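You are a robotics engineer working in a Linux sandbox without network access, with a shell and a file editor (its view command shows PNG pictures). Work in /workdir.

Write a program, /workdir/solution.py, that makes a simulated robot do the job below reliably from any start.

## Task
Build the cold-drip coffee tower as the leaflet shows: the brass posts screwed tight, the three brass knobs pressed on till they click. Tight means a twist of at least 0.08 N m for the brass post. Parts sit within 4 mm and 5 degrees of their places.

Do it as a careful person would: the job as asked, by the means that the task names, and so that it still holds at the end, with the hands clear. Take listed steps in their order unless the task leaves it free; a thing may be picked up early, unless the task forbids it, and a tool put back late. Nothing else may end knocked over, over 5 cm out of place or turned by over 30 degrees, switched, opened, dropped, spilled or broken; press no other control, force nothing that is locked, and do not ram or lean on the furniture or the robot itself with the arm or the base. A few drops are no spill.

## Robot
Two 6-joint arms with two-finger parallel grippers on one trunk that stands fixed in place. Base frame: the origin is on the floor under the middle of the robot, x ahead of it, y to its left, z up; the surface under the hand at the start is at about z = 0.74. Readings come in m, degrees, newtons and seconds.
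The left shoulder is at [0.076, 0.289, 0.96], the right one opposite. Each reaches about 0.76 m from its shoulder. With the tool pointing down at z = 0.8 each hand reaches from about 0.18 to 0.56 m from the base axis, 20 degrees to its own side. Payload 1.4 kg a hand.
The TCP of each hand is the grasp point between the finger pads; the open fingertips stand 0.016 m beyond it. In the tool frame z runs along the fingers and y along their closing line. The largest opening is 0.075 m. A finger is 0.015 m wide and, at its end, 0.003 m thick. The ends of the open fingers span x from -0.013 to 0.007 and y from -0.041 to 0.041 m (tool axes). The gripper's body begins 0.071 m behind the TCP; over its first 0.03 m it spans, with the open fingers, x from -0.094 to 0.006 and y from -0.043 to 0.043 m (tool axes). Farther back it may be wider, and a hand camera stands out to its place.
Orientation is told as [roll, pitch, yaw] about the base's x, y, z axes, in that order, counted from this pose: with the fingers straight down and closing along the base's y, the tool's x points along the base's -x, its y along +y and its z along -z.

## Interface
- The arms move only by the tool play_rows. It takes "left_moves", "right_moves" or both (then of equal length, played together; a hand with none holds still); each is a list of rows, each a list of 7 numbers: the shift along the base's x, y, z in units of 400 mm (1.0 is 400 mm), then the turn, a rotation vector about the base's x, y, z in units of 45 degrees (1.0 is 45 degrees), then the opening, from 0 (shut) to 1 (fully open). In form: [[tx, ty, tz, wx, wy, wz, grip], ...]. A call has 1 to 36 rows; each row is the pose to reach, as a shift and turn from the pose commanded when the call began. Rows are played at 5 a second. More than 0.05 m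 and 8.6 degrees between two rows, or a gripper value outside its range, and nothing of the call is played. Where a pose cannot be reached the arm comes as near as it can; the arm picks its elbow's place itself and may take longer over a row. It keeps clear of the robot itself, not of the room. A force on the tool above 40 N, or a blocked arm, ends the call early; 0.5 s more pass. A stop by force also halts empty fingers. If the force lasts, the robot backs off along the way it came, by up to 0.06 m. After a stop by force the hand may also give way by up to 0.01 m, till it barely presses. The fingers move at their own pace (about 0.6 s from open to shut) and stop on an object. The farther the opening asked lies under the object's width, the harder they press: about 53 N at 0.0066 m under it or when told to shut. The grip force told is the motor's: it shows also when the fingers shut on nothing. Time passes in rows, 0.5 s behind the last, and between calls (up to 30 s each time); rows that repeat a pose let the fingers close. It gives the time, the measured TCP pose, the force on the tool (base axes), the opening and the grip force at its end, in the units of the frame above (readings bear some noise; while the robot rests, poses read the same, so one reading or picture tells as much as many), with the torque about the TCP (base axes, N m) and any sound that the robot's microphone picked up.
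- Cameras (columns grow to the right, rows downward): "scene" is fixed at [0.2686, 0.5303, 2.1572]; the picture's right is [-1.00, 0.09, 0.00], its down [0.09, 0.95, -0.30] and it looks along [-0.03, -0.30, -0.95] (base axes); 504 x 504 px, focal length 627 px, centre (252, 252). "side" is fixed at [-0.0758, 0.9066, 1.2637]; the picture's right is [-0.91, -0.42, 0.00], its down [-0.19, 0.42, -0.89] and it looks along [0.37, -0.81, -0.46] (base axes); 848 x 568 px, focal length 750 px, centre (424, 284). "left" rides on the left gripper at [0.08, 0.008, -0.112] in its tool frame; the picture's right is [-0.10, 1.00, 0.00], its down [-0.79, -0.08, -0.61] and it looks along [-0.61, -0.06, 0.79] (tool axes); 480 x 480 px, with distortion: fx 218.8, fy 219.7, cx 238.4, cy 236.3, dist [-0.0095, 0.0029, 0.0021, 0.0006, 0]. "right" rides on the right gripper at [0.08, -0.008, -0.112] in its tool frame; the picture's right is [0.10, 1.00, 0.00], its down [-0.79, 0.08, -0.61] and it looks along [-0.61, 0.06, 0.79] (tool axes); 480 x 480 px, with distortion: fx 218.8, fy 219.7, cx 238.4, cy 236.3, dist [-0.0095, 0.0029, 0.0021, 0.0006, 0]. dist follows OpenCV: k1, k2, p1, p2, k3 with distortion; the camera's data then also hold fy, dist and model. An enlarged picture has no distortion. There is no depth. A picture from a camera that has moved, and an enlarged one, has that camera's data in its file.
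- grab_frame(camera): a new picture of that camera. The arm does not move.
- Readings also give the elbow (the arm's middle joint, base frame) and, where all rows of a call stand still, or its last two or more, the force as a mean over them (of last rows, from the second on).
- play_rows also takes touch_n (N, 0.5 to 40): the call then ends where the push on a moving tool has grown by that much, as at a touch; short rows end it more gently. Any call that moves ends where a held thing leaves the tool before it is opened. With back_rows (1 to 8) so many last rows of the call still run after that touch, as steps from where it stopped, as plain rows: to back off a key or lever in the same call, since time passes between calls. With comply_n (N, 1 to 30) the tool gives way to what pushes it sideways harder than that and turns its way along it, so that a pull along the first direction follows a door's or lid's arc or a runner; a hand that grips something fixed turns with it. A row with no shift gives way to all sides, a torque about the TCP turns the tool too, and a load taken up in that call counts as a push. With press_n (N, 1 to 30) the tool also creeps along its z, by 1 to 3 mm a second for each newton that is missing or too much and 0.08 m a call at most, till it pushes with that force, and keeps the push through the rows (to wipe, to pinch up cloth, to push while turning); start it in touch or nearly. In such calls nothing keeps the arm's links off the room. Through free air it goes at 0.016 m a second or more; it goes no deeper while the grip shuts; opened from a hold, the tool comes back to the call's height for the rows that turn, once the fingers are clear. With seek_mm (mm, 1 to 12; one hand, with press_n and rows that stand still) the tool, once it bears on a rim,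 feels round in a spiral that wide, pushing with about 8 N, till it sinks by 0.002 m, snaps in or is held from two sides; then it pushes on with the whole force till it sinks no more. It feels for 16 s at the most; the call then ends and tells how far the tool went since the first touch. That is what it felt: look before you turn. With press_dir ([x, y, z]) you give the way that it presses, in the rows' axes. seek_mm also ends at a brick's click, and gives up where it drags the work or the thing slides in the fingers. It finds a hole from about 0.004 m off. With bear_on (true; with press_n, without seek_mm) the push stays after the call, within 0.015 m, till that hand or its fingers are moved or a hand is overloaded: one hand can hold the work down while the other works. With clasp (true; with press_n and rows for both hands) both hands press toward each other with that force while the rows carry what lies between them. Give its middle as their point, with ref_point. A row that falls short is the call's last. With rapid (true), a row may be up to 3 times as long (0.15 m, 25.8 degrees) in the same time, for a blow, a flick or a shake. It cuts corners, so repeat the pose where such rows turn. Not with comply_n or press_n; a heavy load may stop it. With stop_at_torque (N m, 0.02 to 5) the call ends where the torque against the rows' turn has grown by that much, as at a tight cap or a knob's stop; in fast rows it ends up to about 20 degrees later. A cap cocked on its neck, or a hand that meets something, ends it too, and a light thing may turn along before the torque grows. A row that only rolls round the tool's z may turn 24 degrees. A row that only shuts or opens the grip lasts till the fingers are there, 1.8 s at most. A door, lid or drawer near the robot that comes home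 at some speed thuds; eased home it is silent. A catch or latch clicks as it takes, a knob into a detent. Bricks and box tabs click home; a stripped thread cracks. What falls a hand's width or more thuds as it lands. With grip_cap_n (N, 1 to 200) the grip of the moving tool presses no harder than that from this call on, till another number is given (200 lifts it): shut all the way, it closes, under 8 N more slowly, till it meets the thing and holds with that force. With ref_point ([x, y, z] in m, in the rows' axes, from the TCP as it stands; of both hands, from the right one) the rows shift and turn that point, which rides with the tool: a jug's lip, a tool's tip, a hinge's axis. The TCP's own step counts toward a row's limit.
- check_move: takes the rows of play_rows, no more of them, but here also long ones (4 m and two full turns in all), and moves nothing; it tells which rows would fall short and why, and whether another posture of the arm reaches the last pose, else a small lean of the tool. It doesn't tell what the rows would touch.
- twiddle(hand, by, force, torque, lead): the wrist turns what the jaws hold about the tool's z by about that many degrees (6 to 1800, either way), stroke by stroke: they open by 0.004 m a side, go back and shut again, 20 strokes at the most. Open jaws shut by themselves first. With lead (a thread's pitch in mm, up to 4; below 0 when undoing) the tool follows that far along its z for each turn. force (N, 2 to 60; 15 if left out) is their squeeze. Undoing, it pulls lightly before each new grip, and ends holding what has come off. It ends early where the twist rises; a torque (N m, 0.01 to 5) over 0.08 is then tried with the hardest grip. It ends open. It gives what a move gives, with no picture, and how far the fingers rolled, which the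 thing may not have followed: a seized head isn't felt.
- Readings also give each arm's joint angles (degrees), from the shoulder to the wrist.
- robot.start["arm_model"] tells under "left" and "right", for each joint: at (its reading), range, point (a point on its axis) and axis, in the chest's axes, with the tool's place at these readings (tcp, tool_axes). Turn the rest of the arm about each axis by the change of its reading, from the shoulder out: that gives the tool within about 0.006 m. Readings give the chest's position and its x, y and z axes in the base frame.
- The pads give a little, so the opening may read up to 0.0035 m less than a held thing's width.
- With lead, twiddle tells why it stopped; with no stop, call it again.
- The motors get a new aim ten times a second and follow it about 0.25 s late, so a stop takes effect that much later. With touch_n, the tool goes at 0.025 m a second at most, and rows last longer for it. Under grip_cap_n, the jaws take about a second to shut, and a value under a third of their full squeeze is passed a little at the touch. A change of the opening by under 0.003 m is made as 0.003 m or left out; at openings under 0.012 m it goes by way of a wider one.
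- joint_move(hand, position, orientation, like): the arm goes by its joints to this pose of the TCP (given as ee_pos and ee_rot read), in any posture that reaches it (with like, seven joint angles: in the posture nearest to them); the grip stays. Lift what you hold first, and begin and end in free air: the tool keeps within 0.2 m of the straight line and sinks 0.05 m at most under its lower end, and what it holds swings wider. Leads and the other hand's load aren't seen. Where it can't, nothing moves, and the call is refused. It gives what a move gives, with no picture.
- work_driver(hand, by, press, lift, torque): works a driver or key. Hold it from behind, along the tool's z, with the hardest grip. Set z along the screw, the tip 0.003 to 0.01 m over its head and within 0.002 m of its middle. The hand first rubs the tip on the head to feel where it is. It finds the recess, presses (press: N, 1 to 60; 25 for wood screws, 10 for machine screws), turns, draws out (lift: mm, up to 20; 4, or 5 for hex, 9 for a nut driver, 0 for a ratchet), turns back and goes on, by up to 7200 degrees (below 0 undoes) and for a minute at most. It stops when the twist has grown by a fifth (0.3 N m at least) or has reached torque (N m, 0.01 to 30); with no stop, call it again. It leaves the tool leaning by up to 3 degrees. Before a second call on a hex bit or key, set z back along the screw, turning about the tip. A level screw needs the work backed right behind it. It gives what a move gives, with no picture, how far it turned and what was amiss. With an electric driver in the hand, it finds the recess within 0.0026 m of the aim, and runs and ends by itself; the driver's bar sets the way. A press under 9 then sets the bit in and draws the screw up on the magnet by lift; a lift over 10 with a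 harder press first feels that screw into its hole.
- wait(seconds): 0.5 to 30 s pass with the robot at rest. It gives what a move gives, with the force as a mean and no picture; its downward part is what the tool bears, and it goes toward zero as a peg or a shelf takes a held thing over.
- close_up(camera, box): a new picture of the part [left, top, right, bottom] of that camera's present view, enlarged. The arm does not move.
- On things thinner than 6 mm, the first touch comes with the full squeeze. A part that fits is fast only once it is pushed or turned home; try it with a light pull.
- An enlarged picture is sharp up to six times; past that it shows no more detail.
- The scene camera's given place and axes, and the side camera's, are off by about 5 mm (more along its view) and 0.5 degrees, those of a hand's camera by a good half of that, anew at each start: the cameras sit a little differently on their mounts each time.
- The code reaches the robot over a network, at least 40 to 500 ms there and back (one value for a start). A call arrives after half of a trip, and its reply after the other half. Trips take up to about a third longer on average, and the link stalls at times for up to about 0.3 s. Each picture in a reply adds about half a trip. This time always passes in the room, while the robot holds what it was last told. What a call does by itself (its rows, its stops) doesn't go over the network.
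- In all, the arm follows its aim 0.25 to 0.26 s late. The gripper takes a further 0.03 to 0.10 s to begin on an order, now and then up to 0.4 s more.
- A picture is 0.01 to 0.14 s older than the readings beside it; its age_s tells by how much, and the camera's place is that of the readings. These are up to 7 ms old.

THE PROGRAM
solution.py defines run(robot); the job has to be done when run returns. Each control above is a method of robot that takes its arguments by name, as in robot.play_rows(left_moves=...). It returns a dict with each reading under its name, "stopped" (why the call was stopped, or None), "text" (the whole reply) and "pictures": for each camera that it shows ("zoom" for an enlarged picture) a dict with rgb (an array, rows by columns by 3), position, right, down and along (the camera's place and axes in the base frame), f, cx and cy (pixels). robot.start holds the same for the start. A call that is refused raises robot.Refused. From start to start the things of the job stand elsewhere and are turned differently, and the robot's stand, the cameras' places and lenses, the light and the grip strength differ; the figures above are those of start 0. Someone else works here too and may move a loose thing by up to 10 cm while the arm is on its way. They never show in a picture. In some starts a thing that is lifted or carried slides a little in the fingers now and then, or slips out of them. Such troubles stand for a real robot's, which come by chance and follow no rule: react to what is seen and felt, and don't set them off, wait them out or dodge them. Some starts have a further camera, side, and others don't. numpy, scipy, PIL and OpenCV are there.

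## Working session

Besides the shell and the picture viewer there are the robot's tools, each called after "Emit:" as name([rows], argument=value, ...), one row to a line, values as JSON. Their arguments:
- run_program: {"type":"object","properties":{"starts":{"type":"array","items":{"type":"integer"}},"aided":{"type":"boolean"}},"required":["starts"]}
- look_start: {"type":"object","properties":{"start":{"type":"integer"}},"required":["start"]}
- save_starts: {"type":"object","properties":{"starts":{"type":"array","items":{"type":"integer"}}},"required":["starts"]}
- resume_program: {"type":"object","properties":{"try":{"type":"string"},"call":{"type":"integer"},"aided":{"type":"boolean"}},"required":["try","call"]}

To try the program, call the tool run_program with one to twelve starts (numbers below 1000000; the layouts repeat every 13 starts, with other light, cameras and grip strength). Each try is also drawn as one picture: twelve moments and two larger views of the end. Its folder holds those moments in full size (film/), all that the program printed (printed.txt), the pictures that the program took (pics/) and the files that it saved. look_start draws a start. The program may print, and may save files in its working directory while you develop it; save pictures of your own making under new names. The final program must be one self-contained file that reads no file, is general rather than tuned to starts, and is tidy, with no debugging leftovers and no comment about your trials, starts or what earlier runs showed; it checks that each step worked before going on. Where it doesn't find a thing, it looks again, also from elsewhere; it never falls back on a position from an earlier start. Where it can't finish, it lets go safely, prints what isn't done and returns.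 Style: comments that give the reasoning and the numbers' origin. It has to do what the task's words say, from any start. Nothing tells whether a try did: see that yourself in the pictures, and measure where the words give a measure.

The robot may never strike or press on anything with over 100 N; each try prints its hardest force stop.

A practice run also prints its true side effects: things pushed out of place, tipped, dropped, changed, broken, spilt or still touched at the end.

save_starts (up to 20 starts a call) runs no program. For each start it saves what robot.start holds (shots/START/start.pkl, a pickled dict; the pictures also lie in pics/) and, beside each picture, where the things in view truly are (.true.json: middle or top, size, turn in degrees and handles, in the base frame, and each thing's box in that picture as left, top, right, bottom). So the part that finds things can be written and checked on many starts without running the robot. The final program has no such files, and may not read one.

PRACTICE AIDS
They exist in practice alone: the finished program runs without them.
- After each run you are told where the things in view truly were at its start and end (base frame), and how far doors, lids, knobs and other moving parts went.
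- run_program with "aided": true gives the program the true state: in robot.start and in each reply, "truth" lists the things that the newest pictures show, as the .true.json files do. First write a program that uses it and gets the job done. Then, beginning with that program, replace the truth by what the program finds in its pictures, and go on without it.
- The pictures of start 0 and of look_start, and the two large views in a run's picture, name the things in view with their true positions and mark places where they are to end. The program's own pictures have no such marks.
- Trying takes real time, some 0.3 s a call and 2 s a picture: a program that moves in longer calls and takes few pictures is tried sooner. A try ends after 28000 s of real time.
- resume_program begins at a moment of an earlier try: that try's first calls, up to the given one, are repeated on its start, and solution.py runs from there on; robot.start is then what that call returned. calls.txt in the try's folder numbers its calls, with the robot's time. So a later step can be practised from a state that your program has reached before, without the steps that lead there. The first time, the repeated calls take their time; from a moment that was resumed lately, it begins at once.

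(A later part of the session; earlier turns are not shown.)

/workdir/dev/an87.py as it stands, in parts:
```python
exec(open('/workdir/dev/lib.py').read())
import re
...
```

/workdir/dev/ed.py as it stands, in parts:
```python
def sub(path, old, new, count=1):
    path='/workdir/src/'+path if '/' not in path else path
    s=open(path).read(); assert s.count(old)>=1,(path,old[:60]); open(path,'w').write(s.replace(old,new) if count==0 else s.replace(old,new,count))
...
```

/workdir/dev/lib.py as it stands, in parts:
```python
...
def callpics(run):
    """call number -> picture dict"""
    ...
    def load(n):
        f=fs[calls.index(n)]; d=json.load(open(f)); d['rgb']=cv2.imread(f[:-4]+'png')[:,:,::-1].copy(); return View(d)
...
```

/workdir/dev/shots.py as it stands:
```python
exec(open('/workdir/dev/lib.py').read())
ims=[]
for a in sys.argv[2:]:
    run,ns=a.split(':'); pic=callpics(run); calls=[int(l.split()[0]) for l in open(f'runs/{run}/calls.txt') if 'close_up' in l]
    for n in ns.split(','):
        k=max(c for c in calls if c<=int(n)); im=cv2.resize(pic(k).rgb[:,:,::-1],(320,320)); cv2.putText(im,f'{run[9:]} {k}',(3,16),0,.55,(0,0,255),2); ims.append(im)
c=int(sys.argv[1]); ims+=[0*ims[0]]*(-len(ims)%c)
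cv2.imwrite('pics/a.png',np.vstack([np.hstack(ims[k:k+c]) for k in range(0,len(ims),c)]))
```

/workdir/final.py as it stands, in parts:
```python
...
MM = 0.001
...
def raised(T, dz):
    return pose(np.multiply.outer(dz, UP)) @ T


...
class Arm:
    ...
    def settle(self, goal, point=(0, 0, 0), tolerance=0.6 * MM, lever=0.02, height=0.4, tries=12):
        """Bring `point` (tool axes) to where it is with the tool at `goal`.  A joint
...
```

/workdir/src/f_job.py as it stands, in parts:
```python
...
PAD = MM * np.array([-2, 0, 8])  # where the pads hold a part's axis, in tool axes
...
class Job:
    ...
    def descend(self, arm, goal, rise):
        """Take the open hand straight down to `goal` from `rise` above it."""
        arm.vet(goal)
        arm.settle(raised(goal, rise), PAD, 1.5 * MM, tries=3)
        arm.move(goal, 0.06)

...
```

```bash
cd /workdir; python3 - <<'E'
exec(open('dev/ed.py').read())
sub('f_job.py','arm.settle(raised(goal, rise), PAD, 1.5 * MM, tries=3)','arm.settle(raised(goal, rise), PAD, 1.5 * MM, tries=5)')
E
python3 dev/final.py; cp final.py solution.py; python3 dev/names.py; wc -l solution.py; grep -n "LOG\|SNAP\|STATUS\|DUMP\|CHECKPOINT\|U6\|open(\|pickle" solution.py; sed -n 1,175p solution.py
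```

```text
2211 lines
attr? fit any 1142
2211 solution.py
"""Build the cold-drip coffee tower in the leaflet's order.

Every part has a model of its edges, which is fitted to enlarged pictures.  The
arms' readings are off by millimetres and degrees, so each arm is first calibrated
by looking at the tower's base.  A part is then found again from close by, gripped,
seen in the hand together with the tower, lowered gently and inspected in its place.
Brass posts are turned till the twist shows, knobs pressed till the snap is heard.
After a setback the hands are freed, the table is searched anew and the step repeated.
"""
from contextlib import suppress
from copy import copy
from itertools import combinations, product

import cv2
import numpy as np
from numpy.linalg import LinAlgError, inv, norm
from scipy.linalg import block_diag
from scipy.optimize import least_squares
from scipy.spatial import ConvexHull
from scipy.spatial.transform import Rotation

MM = 0.001
DEG = np.pi / 180
UP = np.array([0.0, 0.0, 1.0])
DOWN = np.diag([-1.0, 1.0, -1.0])  # tool axes at roll = pitch = yaw = 0
YAWS, CORNER_TURNS = DEG * np.arange(0, 360, 10), DEG * np.arange(0, 360, 120)
TABLE = 0.74  # given; the hands' calibration absorbs what is left over


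class Trouble(Exception):
    """A step did not work out."""


class Lost(Trouble):
    """A part is not where it should be."""


class TowerLost(Lost):
    """The tower is not where it should be."""


# --------------------------------------------------------------------- poses
# Poses are 4 x 4 matrices; most helpers also take whole arrays of them.

def rot(vector):
    vector = np.asarray(vector, float)
    if vector.ndim == 1:
        return cv2.Rodrigues(vector)[0]
    return Rotation.from_rotvec(np.nan_to_num(vector).reshape(-1, 3)).as_matrix().reshape(*vector.shape, 3)


def rotvec(matrix):
    return Rotation.from_matrix(matrix).as_rotvec()


def pose(position=(0, 0, 0), rotation=np.eye(3)):
    T = np.zeros(np.broadcast_shapes(np.shape(position)[:-1], rotation.shape[:-2]) + (4, 4))
    T[..., :3, :3], T[..., :3, 3], T[..., 3, 3] = rotation, position, 1
    return T


def upright(position=(0, 0, 0), yaw=0.0):
    return pose(position, rot(np.multiply.outer(yaw, UP)))


def apply(T, points):
    points = np.asarray(points, float)
    return points @ T[..., :3, :3].swapaxes(-1, -2) + (T[..., :3, 3] if points.ndim == 1 else T[..., None, :3, 3])


def nudge(d):
    """The pose for a shift d[:3] and a turn d[3:]."""
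    return pose(d[..., :3], rot(d[..., 3:]))


def offset(A, B):
    """Shift and turn from A to B in A's axes: B = A @ nudge(offset(A, B))."""
    D = inv(A) @ B
    return np.r_[D[:3, 3], rotvec(D[:3, :3])]


def raised(T, dz):
    return pose(np.multiply.outer(dz, UP)) @ T


def turned(T, centre, yaw):
    """T turned about the plumb line through `centre`."""
    return upright(centre, yaw) @ pose(-centre) @ T


def yaw_of(T):
    return np.arctan2(T[1, 0] - T[0, 1], T[0, 0] + T[1, 1])


def lean_of(T):
    return np.arccos(np.clip(T[..., 2, 2], -1, 1))


def levelled(T, z=None):
    return upright((T[0, 3], T[1, 3], T[2, 3] if z is None else z), yaw_of(T))


def wrap(angle, period=2 * np.pi):
    return (angle + period / 2) % period - period / 2


def heading(yaw):
    return np.stack([np.cos(yaw), np.sin(yaw), 0 * yaw], -1)


def tool_pose(position, yaw, tilt):
    """Fingers pointing down and, by `tilt`, toward `yaw`; they close level."""
    return upright(position, yaw) @ pose(rotation=rot(np.multiply.outer(tilt, (0, -1, 0))) @ DOWN)


def unit(v):
    return v / (norm(v, axis=-1, keepdims=True) + 1e-12)


def apart(A, B):
    """Level distance between two poses."""
    return norm(A[:2, 3] - B[:2, 3])


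def cross(a, b):
    return a[..., [1, 2, 0]] * b[..., [2, 0, 1]] - a[..., [2, 0, 1]] * b[..., [1, 2, 0]]


# -------------------------------------------------------------------- shapes
# All sizes are in mm and were measured on enlarged pictures of the kit.  A
# shape's origin is the middle of its underside.

CORNERS = 60 * MM * np.array([heading(a * DEG) for a in (0, 120, 240)])
RACK_TOP = 14 * MM


def circle(r, z, count):
    """Points of a level circle and their tangents."""
    a = (np.arange(count) + 0.5) * 2 * np.pi / count
    c, s = np.cos(a), np.sin(a)
    return np.c_[r * c, r * s, np.full(count, z)], np.c_[-s, c, 0 * a]


def segment(a, b, count):
    t = (np.arange(count)[:, None] + 0.5) / count
    return a + (b - a) * t, np.tile(unit(b - a), (count, 1))


def triangle(r):
    """Outline and outward normals of a plate whose corners have radius r."""
    points, normals = [], []
    for k in range(3):
        arc = np.array([heading((120 * k + a) * DEG) for a in np.linspace(-55, 55, 12)])
        side = np.tile(heading((120 * k + 60) * DEG), (30, 1))
        points += [CORNERS[k] + r * arc, segment(CORNERS[k], CORNERS[(k + 1) % 3], 30)[0] + r * side]
        normals += [arc, side]
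    return np.vstack(points), np.vstack(normals)


def solid(points):
    """The bounding planes of a convex body."""
    return np.unique(ConvexHull(points).equations.round(7), axis=0)


class Shape:
    """The edges a thing shows in a picture and the solids that hide edges."""

    def __init__(self):
        self.lines, self.walls, self.plates, self.solids, self.glass = [], [], [], [], []

    def rim(self, r, z, weight=1.0, at=(0, 0, 0)):
        points, tangents = circle(r * MM, z * MM, int(np.clip(3 * r, 16, 72)))
        self.lines.append((points + at, tangents, weight))
        return self
```

```bash
cd /workdir; cp -r src src_040
```

```text
(no output)
```

Emit:
run_program(starts=[161,162,163,164,165,166,167,168,169,170,171,172])

```text
start 161: the program ran to its end; ended at 1490 s after 967 calls; force stops 0; side effects: none; picture: runs/040_start161/film.png
truly, at the start (base frame, m): tower base middle [0.407, -0.062, 0.754], turned 131.0 degrees; black post middle [0.394, 0.203, 0.799], turned -91.0 degrees; black post middle [0.393, 0.151, 0.799], turned -91.0 degrees; black post middle [0.391, 0.099, 0.799], turned -91.0 degrees; dark shelf middle [0.604, 0.008, 0.745], turned -111.0 degrees; pale shelf middle [0.578, 0.255, 0.745], turned -108.0 degrees; glass carafe middle [0.633, -0.234, 0.774], turned 36.0 degrees; grounds cup middle [0.485, -0.261, 0.764], turned 24.0 degrees; drip screen middle [0.429, -0.345, 0.75], turned 75.0 degrees; blue water tank middle [0.622, -0.457, 0.779], turned 84.0 degrees; tank lid middle [0.452, -0.472, 0.755], turned -16.0 degrees; brass post middle [0.45, 0.201, 0.81], turned -91.0 degrees; brass knob middle [0.37, -0.303, 0.75], turned 108.0 degrees; brass post middle [0.449, 0.149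, 0.81], turned -91.0 degrees; brass knob middle [0.607, -0.309, 0.75], turned 61.0 degrees; brass post middle [0.447, 0.097, 0.81], turned -91.0 degrees
truly, at the end (base frame, m): tower base middle [0.406, -0.062, 0.754], turned 129.0 degrees; black post middle [0.409, 0.007, 0.903], turned -123.0 degrees; black post middle [0.371, -0.089, 0.903], turned -103.0 degrees; black post middle [0.473, -0.074, 0.903], turned -114.0 degrees; dark shelf middle [0.432, -0.058, 0.853], turned -111.0 degrees; pale shelf middle [0.431, -0.058, 0.935], turned -112.0 degrees; glass carafe middle [0.417, -0.053, 0.792], turned 54.0 degrees; grounds cup middle [0.419, -0.053, 0.864], turned 53.0 degrees; drip screen middle [0.419, -0.052, 0.887], turned 124.0 degrees; blue water tank middle [0.417, -0.051, 0.961], turned 142.0 degrees; tank lid middle [0.418, -0.051, 1.008], turned 43.0 degrees; brass post middle [0.409, 0.007, 0.814], turned -117.0 degrees; brass knob middle [0.371, -0.089, 0.95], turned 147.0 degrees; brass post middle [0.371, -0.09, 0.814], turned -125.0 degrees; brass knob middle [0.409, 0.007, 0.95], turned 97.0 degrees; brass post middle [0.474, -0.074, 0.814], turned -134.0 degrees
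The tower is built.

start 162: the program ran to its end; ended at 1478 s after 987 calls; force stops 0; side effects: none; picture: runs/040_start162/film.png
truly, at the start (base frame, m): tower base middle [0.375, -0.078, 0.754], turned 131.0 degrees; black post middle [0.267, 0.24, 0.799], turned -89.0 degrees; black post middle [0.268, 0.188, 0.799], turned -89.0 degrees; black post middle [0.27, 0.136, 0.799], turned -89.0 degrees; dark shelf middle [0.429, 0.194, 0.745], turned -84.0 degrees; pale shelf middle [0.479, 0.362, 0.745], turned 4.0 degrees; glass carafe middle [0.553, -0.186, 0.774], turned -82.0 degrees; grounds cup middle [0.519, -0.29, 0.764], turned 40.0 degrees; drip screen middle [0.526, -0.008, 0.75], turned -154.0 degrees; blue water tank middle [0.457, -0.414, 0.779], turned -23.0 degrees; tank lid middle [0.325, -0.329, 0.755], turned -68.0 degrees; brass post middle [0.323, 0.241, 0.81], turned -89.0 degrees; brass knob middle [0.403, 0.071, 0.75], turned -85.0 degrees; brass post middle [0.324, 0.189, 0.81], turned -89.0 degrees; brass knob middle [0.435, -0.305, 0.75], turned -13.0 degrees; brass post middle [0.326, 0.137, 0.81], turned -89.0 degrees
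truly, at the end (base frame, m): tower base middle [0.374, -0.079, 0.754], turned 129.0 degrees; black post middle [0.34, -0.107, 0.903], turned -129.0 degrees; black post middle [0.376, -0.011, 0.903], turned -119.0 degrees; black post middle [0.442, -0.09, 0.903], turned -129.0 degrees; dark shelf middle [0.399, -0.075, 0.853], turned -111.0 degrees; pale shelf middle [0.4, -0.075, 0.935], turned -110.0 degrees; glass carafe middle [0.385, -0.07, 0.793], turned -73.0 degrees; grounds cup middle [0.386, -0.07, 0.864], turned 69.0 degrees; drip screen middle [0.387, -0.071, 0.887], turned -174.0 degrees; blue water tank middle [0.386, -0.069, 0.961], turned 29.0 degrees; tank lid middle [0.387, -0.068, 1.008], turned 11.0 degrees; brass post middle [0.376, -0.01, 0.814], turned -119.0 degrees; brass knob middle [0.34, -0.107, 0.95], turned -106.0 degrees; brass post middle [0.339, -0.107, 0.814], turned -149.0 degrees; brass knob middle [0.442, -0.09, 0.95], turned 15.0 degrees; brass post middle [0.442, -0.09, 0.814], turned -99.0 degrees
Setback: the tank is not where it was.
The tower is built.

start 163: the program ran to its end; ended at 1355 s after 930 calls; force stops 0; side effects: none; picture: runs/040_start163/film.png
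truly, at the start (base frame, m): tower base middle [0.378, -0.16, 0.754], turned 173.0 degrees; black post middle [0.295, 0.149, 0.799], turned -84.0 degrees; black post middle [0.3, 0.097, 0.799], turned -84.0 degrees; black post middle [0.305, 0.046, 0.799], turned -84.0 degrees; dark shelf middle [0.491, 0.043, 0.745], turned 89.0 degrees; pale shelf middle [0.507, 0.231, 0.745], turned 23.0 degrees; glass carafe middle [0.512, -0.108, 0.774], turned 89.0 degrees; grounds cup middle [0.274, -0.444, 0.764], turned 54.0 degrees; drip screen middle [0.474, -0.387, 0.75], turned -168.0 degrees; blue water tank middle [0.561, -0.212, 0.779], turned -157.0 degrees; tank lid middle [0.546, -0.477, 0.755], turned -11.0 degrees; brass post middle [0.35, 0.155, 0.81], turned -84.0 degrees; brass knob middle [0.351, -0.359, 0.75], turned 71.0 degrees; brass post middle [0.355, 0.103, 0.81], turned -84.0 degrees; brass knob middle [0.329, -0.007, 0.75], turned 136.0 degrees; brass post middle [0.36, 0.051, 0.81], turned -84.0 degrees
truly, at the end (base frame, m): tower base middle [0.376, -0.16, 0.754], turned 175.0 degrees; black post middle [0.329, -0.11, 0.903], turned -119.0 degrees; black post middle [0.372, -0.205, 0.903], turned -161.0 degrees; black post middle [0.432, -0.12, 0.903], turned -120.0 degrees; dark shelf middle [0.365, -0.136, 0.853], turned 55.0 degrees; pale shelf middle [0.391, -0.139, 0.935], turned -65.0 degrees; glass carafe middle [0.376, -0.145, 0.792], turned 52.0 degrees; grounds cup middle [0.377, -0.144, 0.864], turned 139.0 degrees; drip screen middle [0.377, -0.145, 0.887], turned -133.0 degrees; blue water tank middle [0.378, -0.145, 0.961], turned -153.0 degrees; tank lid middle [0.377, -0.145, 1.008], turned 33.0 degrees; brass post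 middle [0.329, -0.11, 0.814], turned -131.0 degrees; brass knob middle [0.432, -0.12, 0.95], turned 107.0 degrees; brass post middle [0.372, -0.205, 0.814], turned -144.0 degrees; brass knob middle [0.329, -0.11, 0.95], turned 117.0 degrees; brass post middle [0.432, -0.12, 0.814], turned -77.0 degrees
The tower is built.

start 164: the program ran to its end; ended at 1617 s after 1085 calls; force stops 0; side effects: none; picture: runs/040_start164/film.png
truly, at the start (base frame, m): tower base middle [0.481, -0.019, 0.754], turned 4.0 degrees; black post middle [0.413, 0.307, 0.799], turned -81.0 degrees; black post middle [0.421, 0.255, 0.799], turned -81.0 degrees; black post middle [0.43, 0.204, 0.799], turned -81.0 degrees; dark shelf middle [0.609, 0.153, 0.745], turned -69.0 degrees; pale shelf middle [0.617, 0.375, 0.745], turned -116.0 degrees; glass carafe middle [0.652, -0.103, 0.774], turned -76.0 degrees; grounds cup middle [0.419, -0.228, 0.764], turned 70.0 degrees; drip screen middle [0.557, -0.163, 0.75], turned 172.0 degrees; blue water tank middle [0.641, -0.33, 0.779], turned -12.0 degrees; tank lid middle [0.575, -0.238, 0.755], turned -174.0 degrees; brass post middle [0.469, 0.315, 0.81], turned -81.0 degrees; brass knob middle [0.417, 0.133, 0.75], turned 173.0 degrees; brass post middle [0.477, 0.264, 0.81], turned -81.0 degrees; brass knob middle [0.452, -0.141, 0.75], turned -157.0 degrees; brass post middle [0.485, 0.213, 0.81], turned -81.0 degrees
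truly, at the end (base frame, m): tower base middle [0.48, -0.019, 0.754], turned 3.0 degrees; black post middle [0.479, 0.025, 0.903], turned -118.0 degrees; black post middle [0.431, -0.067, 0.903], turned -118.0 degrees; black post middle [0.534, -0.062, 0.903], turned -138.0 degrees; dark shelf middle [0.48, -0.019, 0.853], turned 3.0 degrees; pale shelf middle [0.468, -0.043, 0.935], turned 123.0 degrees; glass carafe middle [0.48, -0.035, 0.792], turned -63.0 degrees; grounds cup middle [0.481, -0.034, 0.864], turned 93.0 degrees; drip screen middle [0.48, -0.034, 0.887], turned -167.0 degrees; blue water tank middle [0.481, -0.033, 0.961], turned 31.0 degrees; tank lid middle [0.481, -0.033, 1.008], turned -140.0 degrees; brass post middle [0.478, 0.026, 0.814], turned -118.0 degrees; brass knob middle [0.534, -0.062, 0.95], turned 145.0 degrees; brass post middle [0.431, -0.067, 0.814], turned -138.0 degrees; brass knob middle [0.431, -0.067, 0.95], turned 155.0 degrees; brass post middle [0.534, -0.062, 0.814], turned -122.0 degrees
Setback: the fingers do not get round the brass post.
The tower is built.

start 165: the program ran to its end; ended at 1744 s after 1139 calls; force stops 0; side effects: none; picture: runs/040_start165/film.png
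truly, at the start (base frame, m): tower base middle [0.537, -0.046, 0.754], turned -98.0 degrees; black post middle [0.401, 0.305, 0.799], turned -93.0 degrees; black post middle [0.398, 0.253, 0.799], turned -93.0 degrees; black post middle [0.396, 0.202, 0.799], turned -93.0 degrees; dark shelf middle [0.572, 0.171, 0.745], turned -91.0 degrees; pale shelf middle [0.566, 0.345, 0.745], turned -89.0 degrees; glass carafe middle [0.602, -0.221, 0.774], turned -48.0 degrees; grounds cup middle [0.417, -0.239, 0.764], turned -151.0 degrees; drip screen middle [0.401, -0.047, 0.75], turned -3.0 degrees; blue water tank middle [0.574, -0.31, 0.779], turned 8.0 degrees; tank lid middle [0.482, -0.399, 0.755], turned 36.0 degrees; brass post middle [0.456, 0.303, 0.81], turned -93.0 degrees; brass knob middle [0.648, -0.014, 0.75], turned 124.0 degrees; brass post middle [0.454, 0.251, 0.81], turned -93.0 degrees; brass knob middle [0.374, 0.011, 0.75], turned 115.0 degrees; brass post middle [0.452, 0.199, 0.81], turned -93.0 degrees
truly, at the end (base frame, m): tower base middle [0.536, -0.046, 0.754], turned -99.0 degrees; black post middle [0.499, 0.012, 0.903], turned -122.0 degrees; black post middle [0.484, -0.091, 0.903], turned -120.0 degrees; black post middle [0.58, -0.052, 0.903], turned -131.0 degrees; dark shelf middle [0.536, -0.046, 0.853], turned -99.0 degrees; pale shelf middle [0.536, -0.046, 0.935], turned -98.0 degrees; glass carafe middle [0.52, -0.045, 0.792], turned 4.0 degrees; grounds cup middle [0.522, -0.043, 0.864], turned -110.0 degrees; drip screen middle [0.523, -0.043, 0.887], turned 28.0 degrees; blue water tank middle [0.522, -0.043, 0.961], turned 40.0 degrees; tank lid middle [0.522, -0.043, 1.008], turned 89.0 degrees; brass post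 middle [0.483, -0.091, 0.814], turned -127.0 degrees; brass knob middle [0.484, -0.091, 0.95], turned 135.0 degrees; brass post middle [0.499, 0.012, 0.814], turned -131.0 degrees; brass knob middle [0.58, -0.052, 0.95], turned 116.0 degrees; brass post middle [0.58, -0.053, 0.814], turned -139.0 degrees
Setback: the knob does not get fast.
The tower is built.

start 166: the program ran to its end; ended at 1513 s after 1058 calls; force stops 0; side effects: none; picture: runs/040_start166/film.png
truly, at the start (base frame, m): tower base middle [0.489, 0.122, 0.754], turned -5.0 degrees; black post middle [0.446, 0.414, 0.799], turned -95.0 degrees; black post middle [0.441, 0.362, 0.799], turned -95.0 degrees; black post middle [0.436, 0.311, 0.799], turned -95.0 degrees; dark shelf middle [0.673, 0.218, 0.745], turned -153.0 degrees; pale shelf middle [0.659, 0.444, 0.745], turned 66.0 degrees; glass carafe middle [0.657, -0.07, 0.774], turned -90.0 degrees; grounds cup middle [0.613, 0.07, 0.764], turned 175.0 degrees; drip screen middle [0.463, -0.091, 0.75], turned 166.0 degrees; blue water tank middle [0.464, -0.283, 0.779], turned -40.0 degrees; tank lid middle [0.562, -0.137, 0.755], turned 156.0 degrees; brass post middle [0.502, 0.409, 0.81], turned -95.0 degrees; brass knob middle [0.554, -0.244, 0.75], turned 20.0 degrees; brass post middle [0.497, 0.357, 0.81], turned -95.0 degrees; brass knob middle [0.468, -0.2, 0.75], turned -42.0 degrees; brass post middle [0.492, 0.305, 0.81], turned -95.0 degrees
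truly, at the end (base frame, m): tower base middle [0.488, 0.122, 0.754], turned -6.0 degrees; black post middle [0.432, 0.083, 0.903], turned -142.0 degrees; black post middle [0.494, 0.167, 0.903], turned -112.0 degrees; black post middle [0.536, 0.072, 0.903], turned -130.0 degrees; dark shelf middle [0.499, 0.098, 0.853], turned -126.0 degrees; pale shelf middle [0.49, 0.123, 0.935], turned -6.0 degrees; glass carafe middle [0.486, 0.108, 0.792], turned -45.0 degrees; grounds cup middle [0.488, 0.107, 0.864], turned 159.0 degrees; drip screen middle [0.488, 0.106, 0.887], turned -169.0 degrees; blue water tank middle [0.489, 0.108, 0.961], turned 3.0 degrees; tank lid middle [0.489, 0.108, 1.008], turned 171.0 degrees; brass post middle [0.432, 0.083, 0.814], turned -128.0 degrees; brass knob middle [0.432, 0.083, 0.95], turned 113.0 degrees; brass post middle [0.493, 0.167, 0.814], turned -121.0 degrees; brass knob middle [0.494, 0.167, 0.95], turned -7.0 degrees; brass post middle [0.535, 0.072, 0.814], turned -125.0 degrees
The tower is built.

start 167: the program ran to its end; ended at 1299 s after 919 calls; force stops 0; side effects: none; picture: runs/040_start167/film.png
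truly, at the start (base frame, m): tower base middle [0.446, 0.15, 0.754], turned -95.0 degrees; black post middle [0.34, 0.398, 0.799], turned -91.0 degrees; black post middle [0.339, 0.346, 0.799], turned -91.0 degrees; black post middle [0.339, 0.294, 0.799], turned -91.0 degrees; dark shelf middle [0.564, 0.339, 0.745], turned -63.0 degrees; pale shelf middle [0.532, 0.567, 0.745], turned 27.0 degrees; glass carafe middle [0.401, 0.024, 0.774], turned -180.0 degrees; grounds cup middle [0.595, 0.01, 0.764], turned -18.0 degrees; drip screen middle [0.592, -0.086, 0.75], turned 34.0 degrees; blue water tank middle [0.544, -0.212, 0.779], turned -109.0 degrees; tank lid middle [0.431, -0.228, 0.755], turned 178.0 degrees; brass post middle [0.396, 0.397, 0.81], turned -91.0 degrees; brass knob middle [0.324, -0.033, 0.75], turned 71.0 degrees; brass post middle [0.395, 0.345, 0.81], turned -91.0 degrees; brass knob middle [0.335, 0.07, 0.75], turned -30.0 degrees; brass post middle [0.395, 0.293, 0.81], turned -91.0 degrees
truly, at the end (base frame, m): tower base middle [0.446, 0.15, 0.754], turned -94.0 degrees; black post middle [0.405, 0.205, 0.903], turned -125.0 degrees; black post middle [0.491, 0.146, 0.903], turned -105.0 degrees; black post middle [0.397, 0.102, 0.903], turned -115.0 degrees; dark shelf middle [0.446, 0.15, 0.853], turned -94.0 degrees; pale shelf middle [0.446, 0.15, 0.935], turned -94.0 degrees; glass carafe middle [0.43, 0.152, 0.792], turned 107.0 degrees; grounds cup middle [0.432, 0.152, 0.864], turned 8.0 degrees; drip screen middle [0.432, 0.153, 0.887], turned 59.0 degrees; blue water tank middle [0.432, 0.152, 0.961], turned -61.0 degrees; tank lid middle [0.433, 0.151, 1.008], turned -143.0 degrees; brass post middle [0.397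, 0.102, 0.814], turned -124.0 degrees; brass knob middle [0.491, 0.146, 0.95], turned 108.0 degrees; brass post middle [0.405, 0.205, 0.814], turned -115.0 degrees; brass knob middle [0.397, 0.102, 0.95], turned -34.0 degrees; brass post middle [0.491, 0.146, 0.814], turned -111.0 degrees
The tower is built.

start 168: the program ran to its end; ended at 1384 s after 964 calls; force stops 0; side effects: none; picture: runs/040_start168/film.png
truly, at the start (base frame, m): tower base middle [0.44, -0.093, 0.754], turned -166.0 degrees; black post middle [0.316, 0.195, 0.799], turned -94.0 degrees; black post middle [0.312, 0.143, 0.799], turned -94.0 degrees; black post middle [0.309, 0.091, 0.799], turned -94.0 degrees; dark shelf middle [0.481, 0.1, 0.745], turned 99.0 degrees; pale shelf middle [0.51, 0.264, 0.745], turned -171.0 degrees; glass carafe middle [0.421, -0.239, 0.774], turned 151.0 degrees; grounds cup middle [0.542, -0.253, 0.764], turned -80.0 degrees; drip screen middle [0.565, -0.471, 0.75], turned -125.0 degrees; blue water tank middle [0.334, -0.465, 0.779], turned 105.0 degrees; tank lid middle [0.37, -0.34, 0.755], turned 52.0 degrees; brass post middle [0.372, 0.191, 0.81], turned -94.0 degrees; brass knob middle [0.588, -0.11, 0.75], turned -157.0 degrees; brass post middle [0.368, 0.139, 0.81], turned -94.0 degrees; brass knob middle [0.521, -0.326, 0.75], turned 110.0 degrees; brass post middle [0.365, 0.087, 0.81], turned -94.0 degrees
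truly, at the end (base frame, m): tower base middle [0.439, -0.093, 0.754], turned -167.0 degrees; black post middle [0.378, -0.06, 0.903], turned -71.0 degrees; black post middle [0.449, -0.137, 0.903], turned -142.0 degrees; black post middle [0.48, -0.038, 0.903], turned -122.0 degrees; dark shelf middle [0.421, -0.074, 0.853], turned 73.0 degrees; pale shelf middle [0.439, -0.093, 0.935], turned -167.0 degrees; glass carafe middle [0.434, -0.079, 0.792], turned 121.0 degrees; grounds cup middle [0.435, -0.078, 0.864], turned -67.0 degrees; drip screen middle [0.436, -0.078, 0.887], turned -92.0 degrees; blue water tank middle [0.435, -0.079, 0.961], turned 178.0 degrees; tank lid middle [0.434, -0.08, 1.008], turned 94.0 degrees; brass post middle [0.48, -0.038, 0.814], turned -104.0 degrees; brass knob middle [0.378, -0.06, 0.95], turned -175.0 degrees; brass post middle [0.378, -0.06, 0.814], turned -111.0 degrees; brass knob middle [0.48, -0.038, 0.95], turned 139.0 degrees; brass post middle [0.449, -0.137, 0.814], turned -93.0 degrees
The tower is built.

start 169: the program ran to its end; ended at 1659 s after 1113 calls; force stops 0; side effects: none; picture: runs/040_start169/film.png
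truly, at the start (base frame, m): tower base middle [0.308, -0.094, 0.754], turned 64.0 degrees; black post middle [0.188, 0.302, 0.799], turned -92.0 degrees; black post middle [0.186, 0.25, 0.799], turned -92.0 degrees; black post middle [0.185, 0.198, 0.799], turned -92.0 degrees; dark shelf middle [0.37, 0.17, 0.745], turned -176.0 degrees; pale shelf middle [0.286, 0.441, 0.745], turned 53.0 degrees; glass carafe middle [0.236, -0.331, 0.774], turned 2.0 degrees; grounds cup middle [0.45, -0.286, 0.764], turned -176.0 degrees; drip screen middle [0.197, 0.055, 0.75], turned 93.0 degrees; blue water tank middle [0.406, -0.392, 0.779], turned -61.0 degrees; tank lid middle [0.333, -0.257, 0.755], turned -114.0 degrees; brass post middle [0.244, 0.301, 0.81], turned -92.0 degrees; brass knob middle [0.33, 0.051, 0.75], turned 123.0 degrees; brass post middle [0.242, 0.249, 0.81], turned -92.0 degrees; brass post middle [0.241, 0.197, 0.81], turned -92.0 degrees; brass knob middle [0.342, -0.384, 0.75], turned 85.0 degrees
truly, at the end (base frame, m): tower base middle [0.307, -0.093, 0.754], turned 63.0 degrees; black post middle [0.37, -0.067, 0.903], turned 102.0 degrees; black post middle [0.266, -0.073, 0.903], turned 92.0 degrees; black post middle [0.324, -0.16, 0.903], turned -147.0 degrees; dark shelf middle [0.32, -0.115, 0.853], turned -177.0 degrees; pale shelf middle [0.332, -0.091, 0.935], turned -57.0 degrees; glass carafe middle [0.319, -0.101, 0.792], turned 15.0 degrees; grounds cup middle [0.319, -0.1, 0.864], turned -132.0 degrees; drip screen middle [0.318, -0.098, 0.887], turned 18.0 degrees; blue water tank middle [0.319, -0.099, 0.961], turned -8.0 degrees; tank lid middle [0.32, -0.099, 1.008], turned -110.0 degrees; brass post middle [0.267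, -0.073, 0.814], turned 167.0 degrees; brass knob middle [0.37, -0.067, 0.95], turned 128.0 degrees; brass post middle [0.324, -0.16, 0.814], turned -128.0 degrees; brass knob middle [0.266, -0.073, 0.95], turned -79.0 degrees; brass post middle [0.37, -0.067, 0.814], turned -144.0 degrees
Setback: the black post is not where it was.
The tower is built.

start 170: the program ran to its end; ended at 2271 s after 1484 calls; force stops 0; side effects: none; picture: runs/040_start170/film.png
truly, at the start (base frame, m): tower base middle [0.403, 0.066, 0.754], turned 22.0 degrees; black post middle [0.394, 0.329, 0.799], turned -96.0 degrees; black post middle [0.389, 0.277, 0.799], turned -96.0 degrees; black post middle [0.384, 0.225, 0.799], turned -96.0 degrees; dark shelf middle [0.614, 0.216, 0.745], turned -69.0 degrees; pale shelf middle [0.636, 0.39, 0.745], turned -84.0 degrees; glass carafe middle [0.646, -0.049, 0.774], turned 85.0 degrees; grounds cup middle [0.553, -0.002, 0.764], turned -71.0 degrees; drip screen middle [0.486, -0.355, 0.75], turned 105.0 degrees; blue water tank middle [0.478, -0.152, 0.779], turned -49.0 degrees; tank lid middle [0.551, -0.264, 0.755], turned 121.0 degrees; brass post middle [0.45, 0.323, 0.81], turned -96.0 degrees; brass knob middle [0.658, -0.201, 0.75], turned 4.0 degrees; brass post middle [0.445, 0.272, 0.81], turned -96.0 degrees; brass knob middle [0.577, -0.073, 0.75], turned 61.0 degrees; brass post middle [0.44, 0.22, 0.81], turned -96.0 degrees
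truly, at the end (base frame, m): tower base middle [0.403, 0.067, 0.754], turned 21.0 degrees; black post middle [0.468, 0.044, 0.903], turned -125.0 degrees; black post middle [0.387, 0.109, 0.903], turned -145.0 degrees; black post middle [0.371, 0.006, 0.903], turned -135.0 degrees; dark shelf middle [0.423, 0.05, 0.853], turned -99.0 degrees; pale shelf middle [0.424, 0.05, 0.935], turned -98.0 degrees; glass carafe middle [0.408, 0.052, 0.792], turned 55.0 degrees; grounds cup middle [0.409, 0.051, 0.864], turned -76.0 degrees; drip screen middle [0.409, 0.052, 0.887], turned 155.0 degrees; blue water tank middle [0.408, 0.053, 0.961], turned -72.0 degrees; tank lid middle [0.408, 0.052, 1.008], turned 163.0 degrees; brass post middle [0.468, 0.043, 0.814], turned -101.0 degrees; brass knob middle [0.468, 0.044, 0.95], turned 34.0 degrees; brass post middle [0.387, 0.109, 0.814], turned -101.0 degrees; brass knob middle [0.371, 0.006, 0.95], turned -24.0 degrees; brass post middle [0.371, 0.006, 0.814], turned -131.0 degrees
Setback: the right hand has lost what it held.
Setback: the fingers do not get round the knob.
Setback: the tank is not where it was.
Setback: the tank is not where it was.
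Setback: the knob is not where it was.
Setback: no tank is to be seen.
The tower is built.

start 171: the program ran to its end; ended at 1621 s after 1135 calls; force stops 0; side effects: none; picture: runs/040_start171/film.png
truly, at the start (base frame, m): tower base middle [0.434, -0.037, 0.754], turned 67.0 degrees; black post middle [0.346, 0.254, 0.799], turned -115.0 degrees; black post middle [0.324, 0.207, 0.799], turned -115.0 degrees; black post middle [0.302, 0.16, 0.799], turned -115.0 degrees; dark shelf middle [0.549, 0.176, 0.745], turned 171.0 degrees; pale shelf middle [0.534, 0.347, 0.745], turned 148.0 degrees; glass carafe middle [0.34, -0.352, 0.774], turned 107.0 degrees; grounds cup middle [0.477, -0.201, 0.764], turned -159.0 degrees; drip screen middle [0.344, -0.197, 0.75], turned 87.0 degrees; blue water tank middle [0.574, -0.249, 0.779], turned -180.0 degrees; tank lid middle [0.512, -0.378, 0.755], turned 84.0 degrees; brass post middle [0.397, 0.23, 0.81], turned -115.0 degrees; brass knob middle [0.582, -0.065, 0.75], turned -3.0 degrees; brass post middle [0.375, 0.183, 0.81], turned -115.0 degrees; brass knob middle [0.294, -0.086, 0.75], turned 71.0 degrees; brass post middle [0.352, 0.136, 0.81], turned -115.0 degrees
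truly, at the end (base frame, m): tower base middle [0.432, -0.039, 0.754], turned 65.0 degrees; black post middle [0.392, -0.02, 0.903], turned -140.0 degrees; black post middle [0.451, -0.105, 0.903], turned -151.0 degrees; black post middle [0.495, -0.011, 0.903], turned -140.0 degrees; dark shelf middle [0.447, -0.06, 0.853], turned -175.0 degrees; pale shelf middle [0.432, -0.039, 0.935], turned 65.0 degrees; glass carafe middle [0.446, -0.046, 0.792], turned 94.0 degrees; grounds cup middle [0.445, -0.044, 0.864], turned -133.0 degrees; drip screen middle [0.447, -0.044, 0.887], turned 103.0 degrees; blue water tank middle [0.446, -0.044, 0.961], turned -144.0 degrees; tank lid middle [0.447, -0.044, 1.008], turned 131.0 degrees; brass post middle [0.391, -0.02, 0.814], turned -136.0 degrees; brass knob middle [0.392, -0.02, 0.95], turned -18.0 degrees; brass post middle [0.452, -0.105, 0.814], turned -139.0 degrees; brass knob middle [0.495, -0.011, 0.95], turned 96.0 degrees; brass post middle [0.495, -0.01, 0.814], turned -139.0 degrees
Setback: the carafe is not where it was.
The tower is built.

start 172: the program ran to its end; ended at 1572 s after 1025 calls; force stops 0; side effects: none; picture: runs/040_start172/film.png
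truly, at the start (base frame, m): tower base middle [0.494, 0.058, 0.754], turned -94.0 degrees; black post middle [0.421, 0.315, 0.799], turned -100.0 degrees; black post middle [0.413, 0.263, 0.799], turned -100.0 degrees; black post middle [0.404, 0.212, 0.799], turned -100.0 degrees; dark shelf middle [0.637, 0.236, 0.745], turned -80.0 degrees; pale shelf middle [0.62, 0.447, 0.745], turned -157.0 degrees; glass carafe middle [0.627, 0.011, 0.774], turned -62.0 degrees; grounds cup middle [0.486, -0.317, 0.764], turned 130.0 degrees; drip screen middle [0.624, -0.161, 0.75], turned 112.0 degrees; blue water tank middle [0.47, -0.182, 0.779], turned 97.0 degrees; tank lid middle [0.37, -0.273, 0.755], turned -81.0 degrees; brass post middle [0.477, 0.305, 0.81], turned -100.0 degrees; brass knob middle [0.498, -0.082, 0.75], turned -56.0 degrees; brass post middle [0.468, 0.254, 0.81], turned -100.0 degrees; brass knob middle [0.355, -0.024, 0.75], turned -52.0 degrees; brass post middle [0.459, 0.203, 0.81], turned -100.0 degrees
truly, at the end (base frame, m): tower base middle [0.492, 0.059, 0.754], turned -95.0 degrees; black post middle [0.444, 0.011, 0.903], turned -135.0 degrees; black post middle [0.452, 0.114, 0.903], turned -115.0 degrees; black post middle [0.537, 0.054, 0.903], turned -124.0 degrees; dark shelf middle [0.492, 0.058, 0.853], turned -95.0 degrees; pale shelf middle [0.469, 0.048, 0.935], turned 145.0 degrees; glass carafe middle [0.477, 0.059, 0.793], turned -38.0 degrees; grounds cup middle [0.478, 0.06, 0.864], turned -175.0 degrees; drip screen middle [0.479, 0.061, 0.887], turned 117.0 degrees; blue water tank middle [0.478, 0.06, 0.961], turned 142.0 degrees; tank lid middle [0.478, 0.061, 1.008], turned -55.0 degrees; brass post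 middle [0.443, 0.01, 0.814], turned -134.0 degrees; brass knob middle [0.444, 0.011, 0.95], turned -39.0 degrees; brass post middle [0.537, 0.055, 0.814], turned -109.0 degrees; brass knob middle [0.538, 0.054, 0.95], turned -26.0 degrees; brass post middle [0.452, 0.114, 0.814], turned -113.0 degrees
The tower is built.
```

```bash
cd /workdir; cmp solution.py runs/040_start161/solution.py && echo same; ls runs/040_start161 runs/040_start161/film; ls runs/040_start161/pics | tail -3; ls runs/040_start161/pics | wc -l; cat runs/040_start170/printed.txt; grep -n "def callpics" -A14 dev/lib.py; df -h . | tail -1
```

```text
same
runs/040_start161:
calls.txt
film
film.png
pics
printed.txt
solution.py

runs/040_start161/film:
00_0s.png
01_48s.png
02_108s.png
03_154s.png
04_218s.png
05_336s.png
06_523s.png
07_725s.png
08_892s.png
09_1045s.png
10_1286s.png
11_1490s.png
995_zoom.png
998_zoom.json
998_zoom.png
520
Setback: the right hand has lost what it held.
Setback: the fingers do not get round the knob.
Setback: the tank is not where it was.
Setback: the tank is not where it was.
Setback: the knob is not where it was.
Setback: no tank is to be seen.
The tower is built.
50:def callpics(run):
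51-    """call number -> picture dict"""
52-    import json
53-    calls=[int(l.split()[0]) for l in open(f'/workdir/runs/{run}/calls.txt') if 'close_up' in l]
54-    fs=sorted(_g.glob(f'/workdir/runs/{run}/pics/*_zoom.json'),key=lambda f:int(os.path.basename(f).split('_')[0]))
55-    assert len(calls)==len(fs),(len(calls),len(fs))
56-    def load(n):
57-        f=fs[calls.index(n)]; d=json.load(open(f)); d['rgb']=cv2.imread(f[:-4]+'png')[:,:,::-1].copy(); return View(d)
58-    return load
/dev/vda        252G   39G   43G  48% /
```

View /workdir/runs/040_start170/film.png

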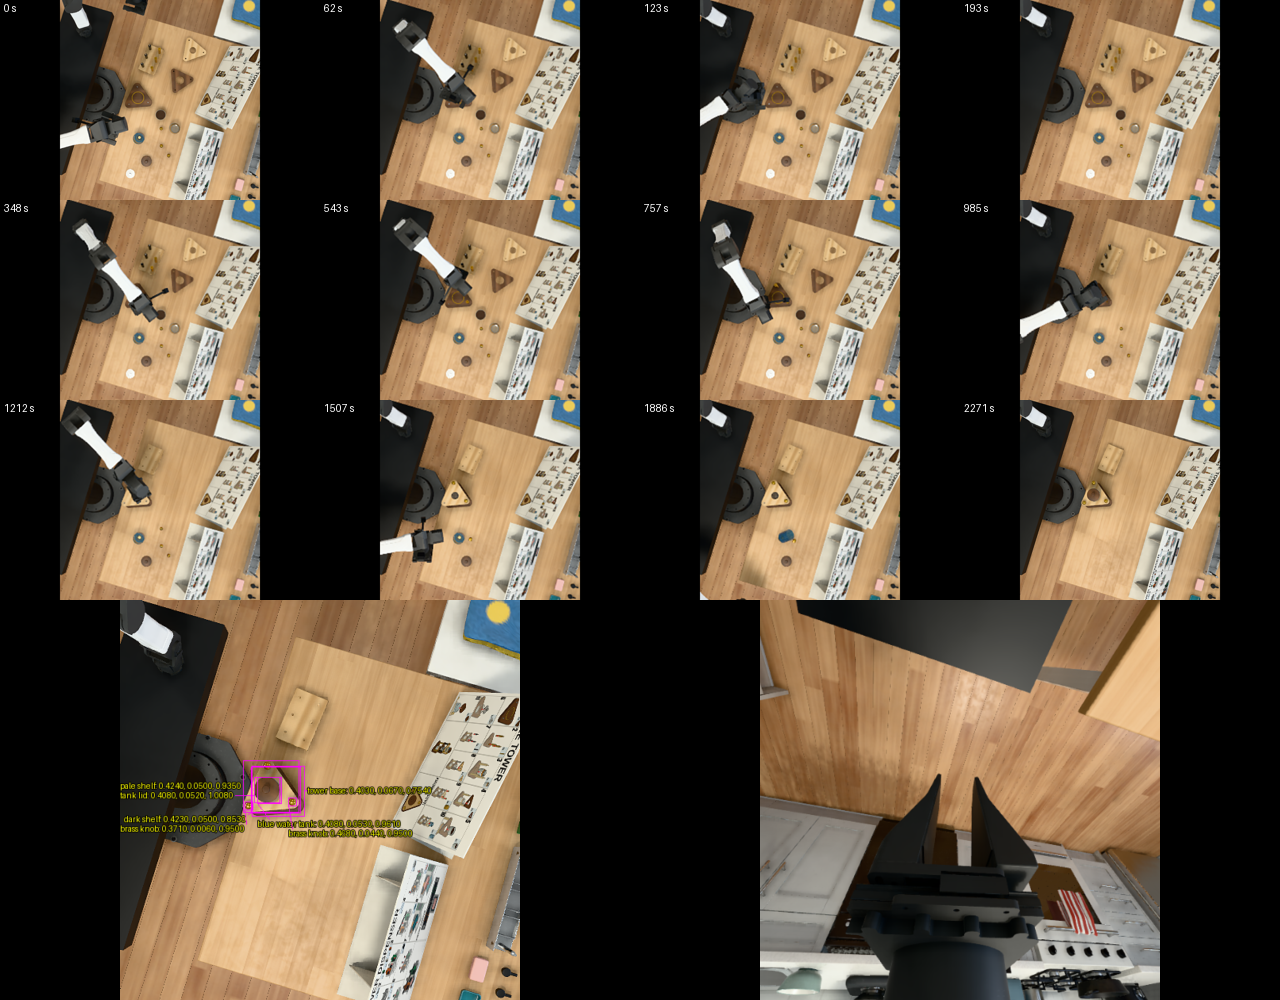

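```bash
cd /workdir; awk '$2>1330 && $2<1900' runs/040_start170/calls.txt | awk '{k=$4; if(k!=p){printf "%s%s:%s(%s) ", (NR>1?"":""), $1,substr(k,1,2),int($2)}; p=k}' | fold -w 220; echo; python3 - <<'E'
exec(open('/workdir/dev/lib.py').read())
ims=[]
for s in range(161,173):
    run=f'040_start{s}'; pic=callpics(run); calls=[int(l.split()[0]) for l in open(f'runs/{run}/calls.txt') if 'close_up' in l]
    im=cv2.resize(pic(calls[-1]).rgb[:,:,::-1],(330,330)); cv2.putText(im,str(s),(3,18),0,.6,(0,0,255),2); ims.append(im)
cv2.imwrite('pics/end040.png',np.vstack([np.hstack(ims[k:k+4]) for k in range(0,12,4)]))
E
```

```text
831:pl(1333) 833:wa(1342) 834:cl(1343) 835:ch(1343) 836:pl(1344) 842:wa(1351) 843:cl(1351) 844:pl(1359) 845:wa(1360) 846:cl(1360) 848:ch(1362) 849:pl(1363) 850:wa(1364) 851:cl(1364) 853:pl(1366) 869:wa(1383) 870:cl(1383)
 872:pl(1393) 873:wa(1394) 874:cl(1394) 875:ch(1394) 876:pl(1395) 883:wa(1403) 884:cl(1403) 885:pl(1406) 886:jo(1407) 888:pl(1409) 890:cl(1417) 898:pl(1423) 899:wa(1425) 900:cl(1425) 911:pl(1430) 912:wa(1432) 913:cl(1432
) 919:pl(1437) 920:wa(1438) 921:cl(1438) 927:pl(1445) 929:wa(1451) 930:cl(1451) 943:pl(1457) 944:wa(1458) 945:cl(1459) 950:pl(1464) 951:wa(1465) 952:cl(1465) 958:pl(1472) 961:wa(1513) 962:cl(1513) 963:ch(1513) 964:pl(151
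4) 974:jo(1524) 975:pl(1525) 977:jo(1527) 978:pl(1529) 980:wa(1566) 981:cl(1566) 982:jo(1567) 983:pl(1570) 985:cl(1575) 993:pl(1583) 994:wa(1585) 995:cl(1585) 1006:pl(1590) 1007:wa(1592) 1008:cl(1592) 1020:pl(1598) 1021:
wa(1599) 1022:cl(1600) 1026:pl(1607) 1028:wa(1614) 1029:cl(1615) 1041:pl(1620) 1042:wa(1622) 1043:cl(1622) 1055:pl(1628) 1056:wa(1630) 1057:cl(1630) 1059:pl(1637) 1061:wa(1675) 1062:cl(1675) 1063:jo(1676) 1064:pl(1679) 1
066:cl(1685) 1074:pl(1692) 1075:wa(1693) 1076:cl(1693) 1089:pl(1699) 1090:wa(1701) 1091:cl(1701) 1097:pl(1706) 1098:wa(1707) 1099:cl(1707) 1105:pl(1714) 1107:wa(1720) 1108:cl(1721) 1122:pl(1727) 1123:wa(1728) 1124:cl(172
8) 1130:pl(1733) 1131:wa(1735) 1132:cl(1735) 1138:pl(1742) 1140:wa(1781) 1141:cl(1781) 1142:jo(1782) 1143:pl(1784) 1145:cl(1791) 1153:pl(1798) 1154:wa(1799) 1155:cl(1800) 1168:pl(1806) 1169:wa(1807) 1170:cl(1807) 1179:pl
(1813) 1180:wa(1814) 1181:cl(1814) 1187:pl(1822) 1189:wa(1828) 1190:cl(1828) 1203:pl(1834) 1204:wa(1836) 1205:cl(1836) 1214:pl(1842) 1215:wa(1843) 1216:cl(1843) 1222:pl(1850) 1225:wa(1891) 1226:cl(1892) 
```

View /workdir/pics/end040.png

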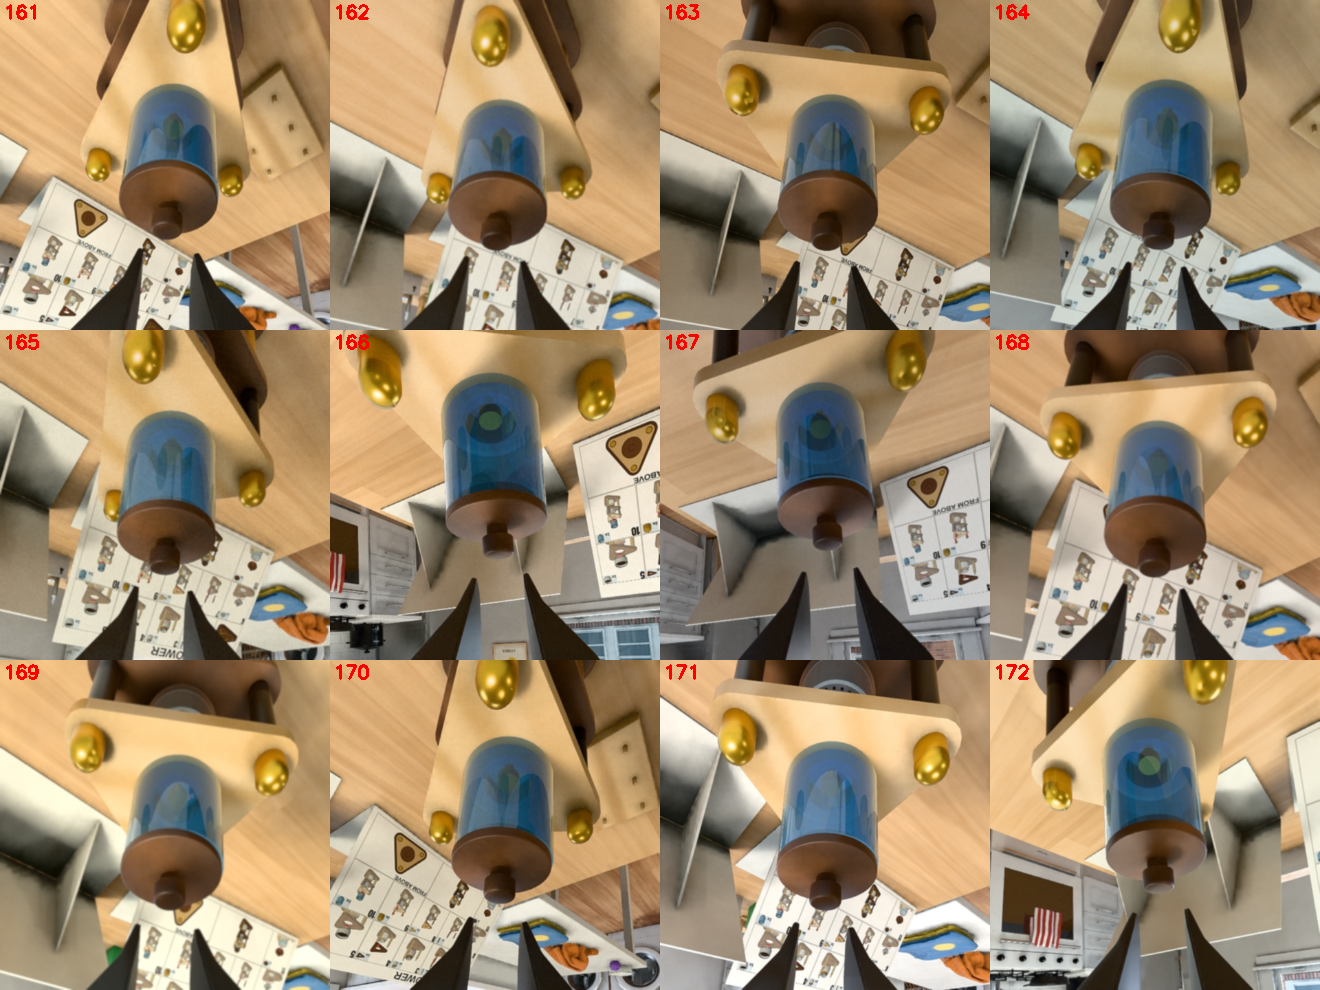

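```bash
cd /workdir; python3 dev/shots.py 4 040_start170:884,962,981,1062,1141,1226; cp pics/a.png pics/b.png; python3 - <<'E'
exec(open('/workdir/dev/lib.py').read())
ims=[]
for s,c in ((163,(.377,-.145)),(166,(.488,.107)),(167,(.432,.152)),(168,(.435,-.079)),(169,(.319,-.099)),(171,(.446,-.044)),(172,(.478,.06))):
    f=sorted(_g.glob(f'runs/040_start{s}/film/*.png'))[-1]; im=cv2.imread(f)
    import json
    d=json.load(open(_g.glob(f'runs/040_start{s}/pics/*_scene.json')[0])) if _g.glob(f'runs/040_start{s}/pics/*_scene.json') else None
    print(s,im.shape,d and list(d))
    if d:
        p=np.array([*c,.95])-d['position']; z=p@np.array(d['along']); u=np.array([p@np.array(d['right']),p@np.array(d['down'])])/z*d['f']+(d['cx'],d['cy'])
        u=u*im.shape[0]/504
        im=cv2.resize(cv2.getRectSubPix(im,(int(110*im.shape[0]/504),)*2,tuple(map(float,u))),(330,330),interpolation=cv2.INTER_CUBIC); cv2.putText(im,str(s),(3,18),0,.6,(0,0,255),2); ims.append(im)
if ims:
    ims+=[0*ims[0]]*(-len(ims)%4); cv2.imwrite('pics/a.png',np.vstack([np.hstack(ims[k:k+4]) for k in range(0,len(ims),4)]))
E
```

```text
163 (400, 640, 3) ['position', 'right', 'down', 'along', 'f', 'cx', 'cy', 'age_s']
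166 (400, 640, 3) ['position', 'right', 'down', 'along', 'f', 'cx', 'cy', 'age_s']
167 (400, 640, 3) ['position', 'right', 'down', 'along', 'f', 'cx', 'cy', 'age_s']
168 (400, 640, 3) ['position', 'right', 'down', 'along', 'f', 'cx', 'cy', 'age_s']
169 (400, 640, 3) ['position', 'right', 'down', 'along', 'f', 'cx', 'cy', 'age_s']
171 (400, 640, 3) ['position', 'right', 'down', 'along', 'f', 'cx', 'cy', 'age_s']
172 (400, 640, 3) ['position', 'right', 'down', 'along', 'f', 'cx', 'cy', 'age_s']
```

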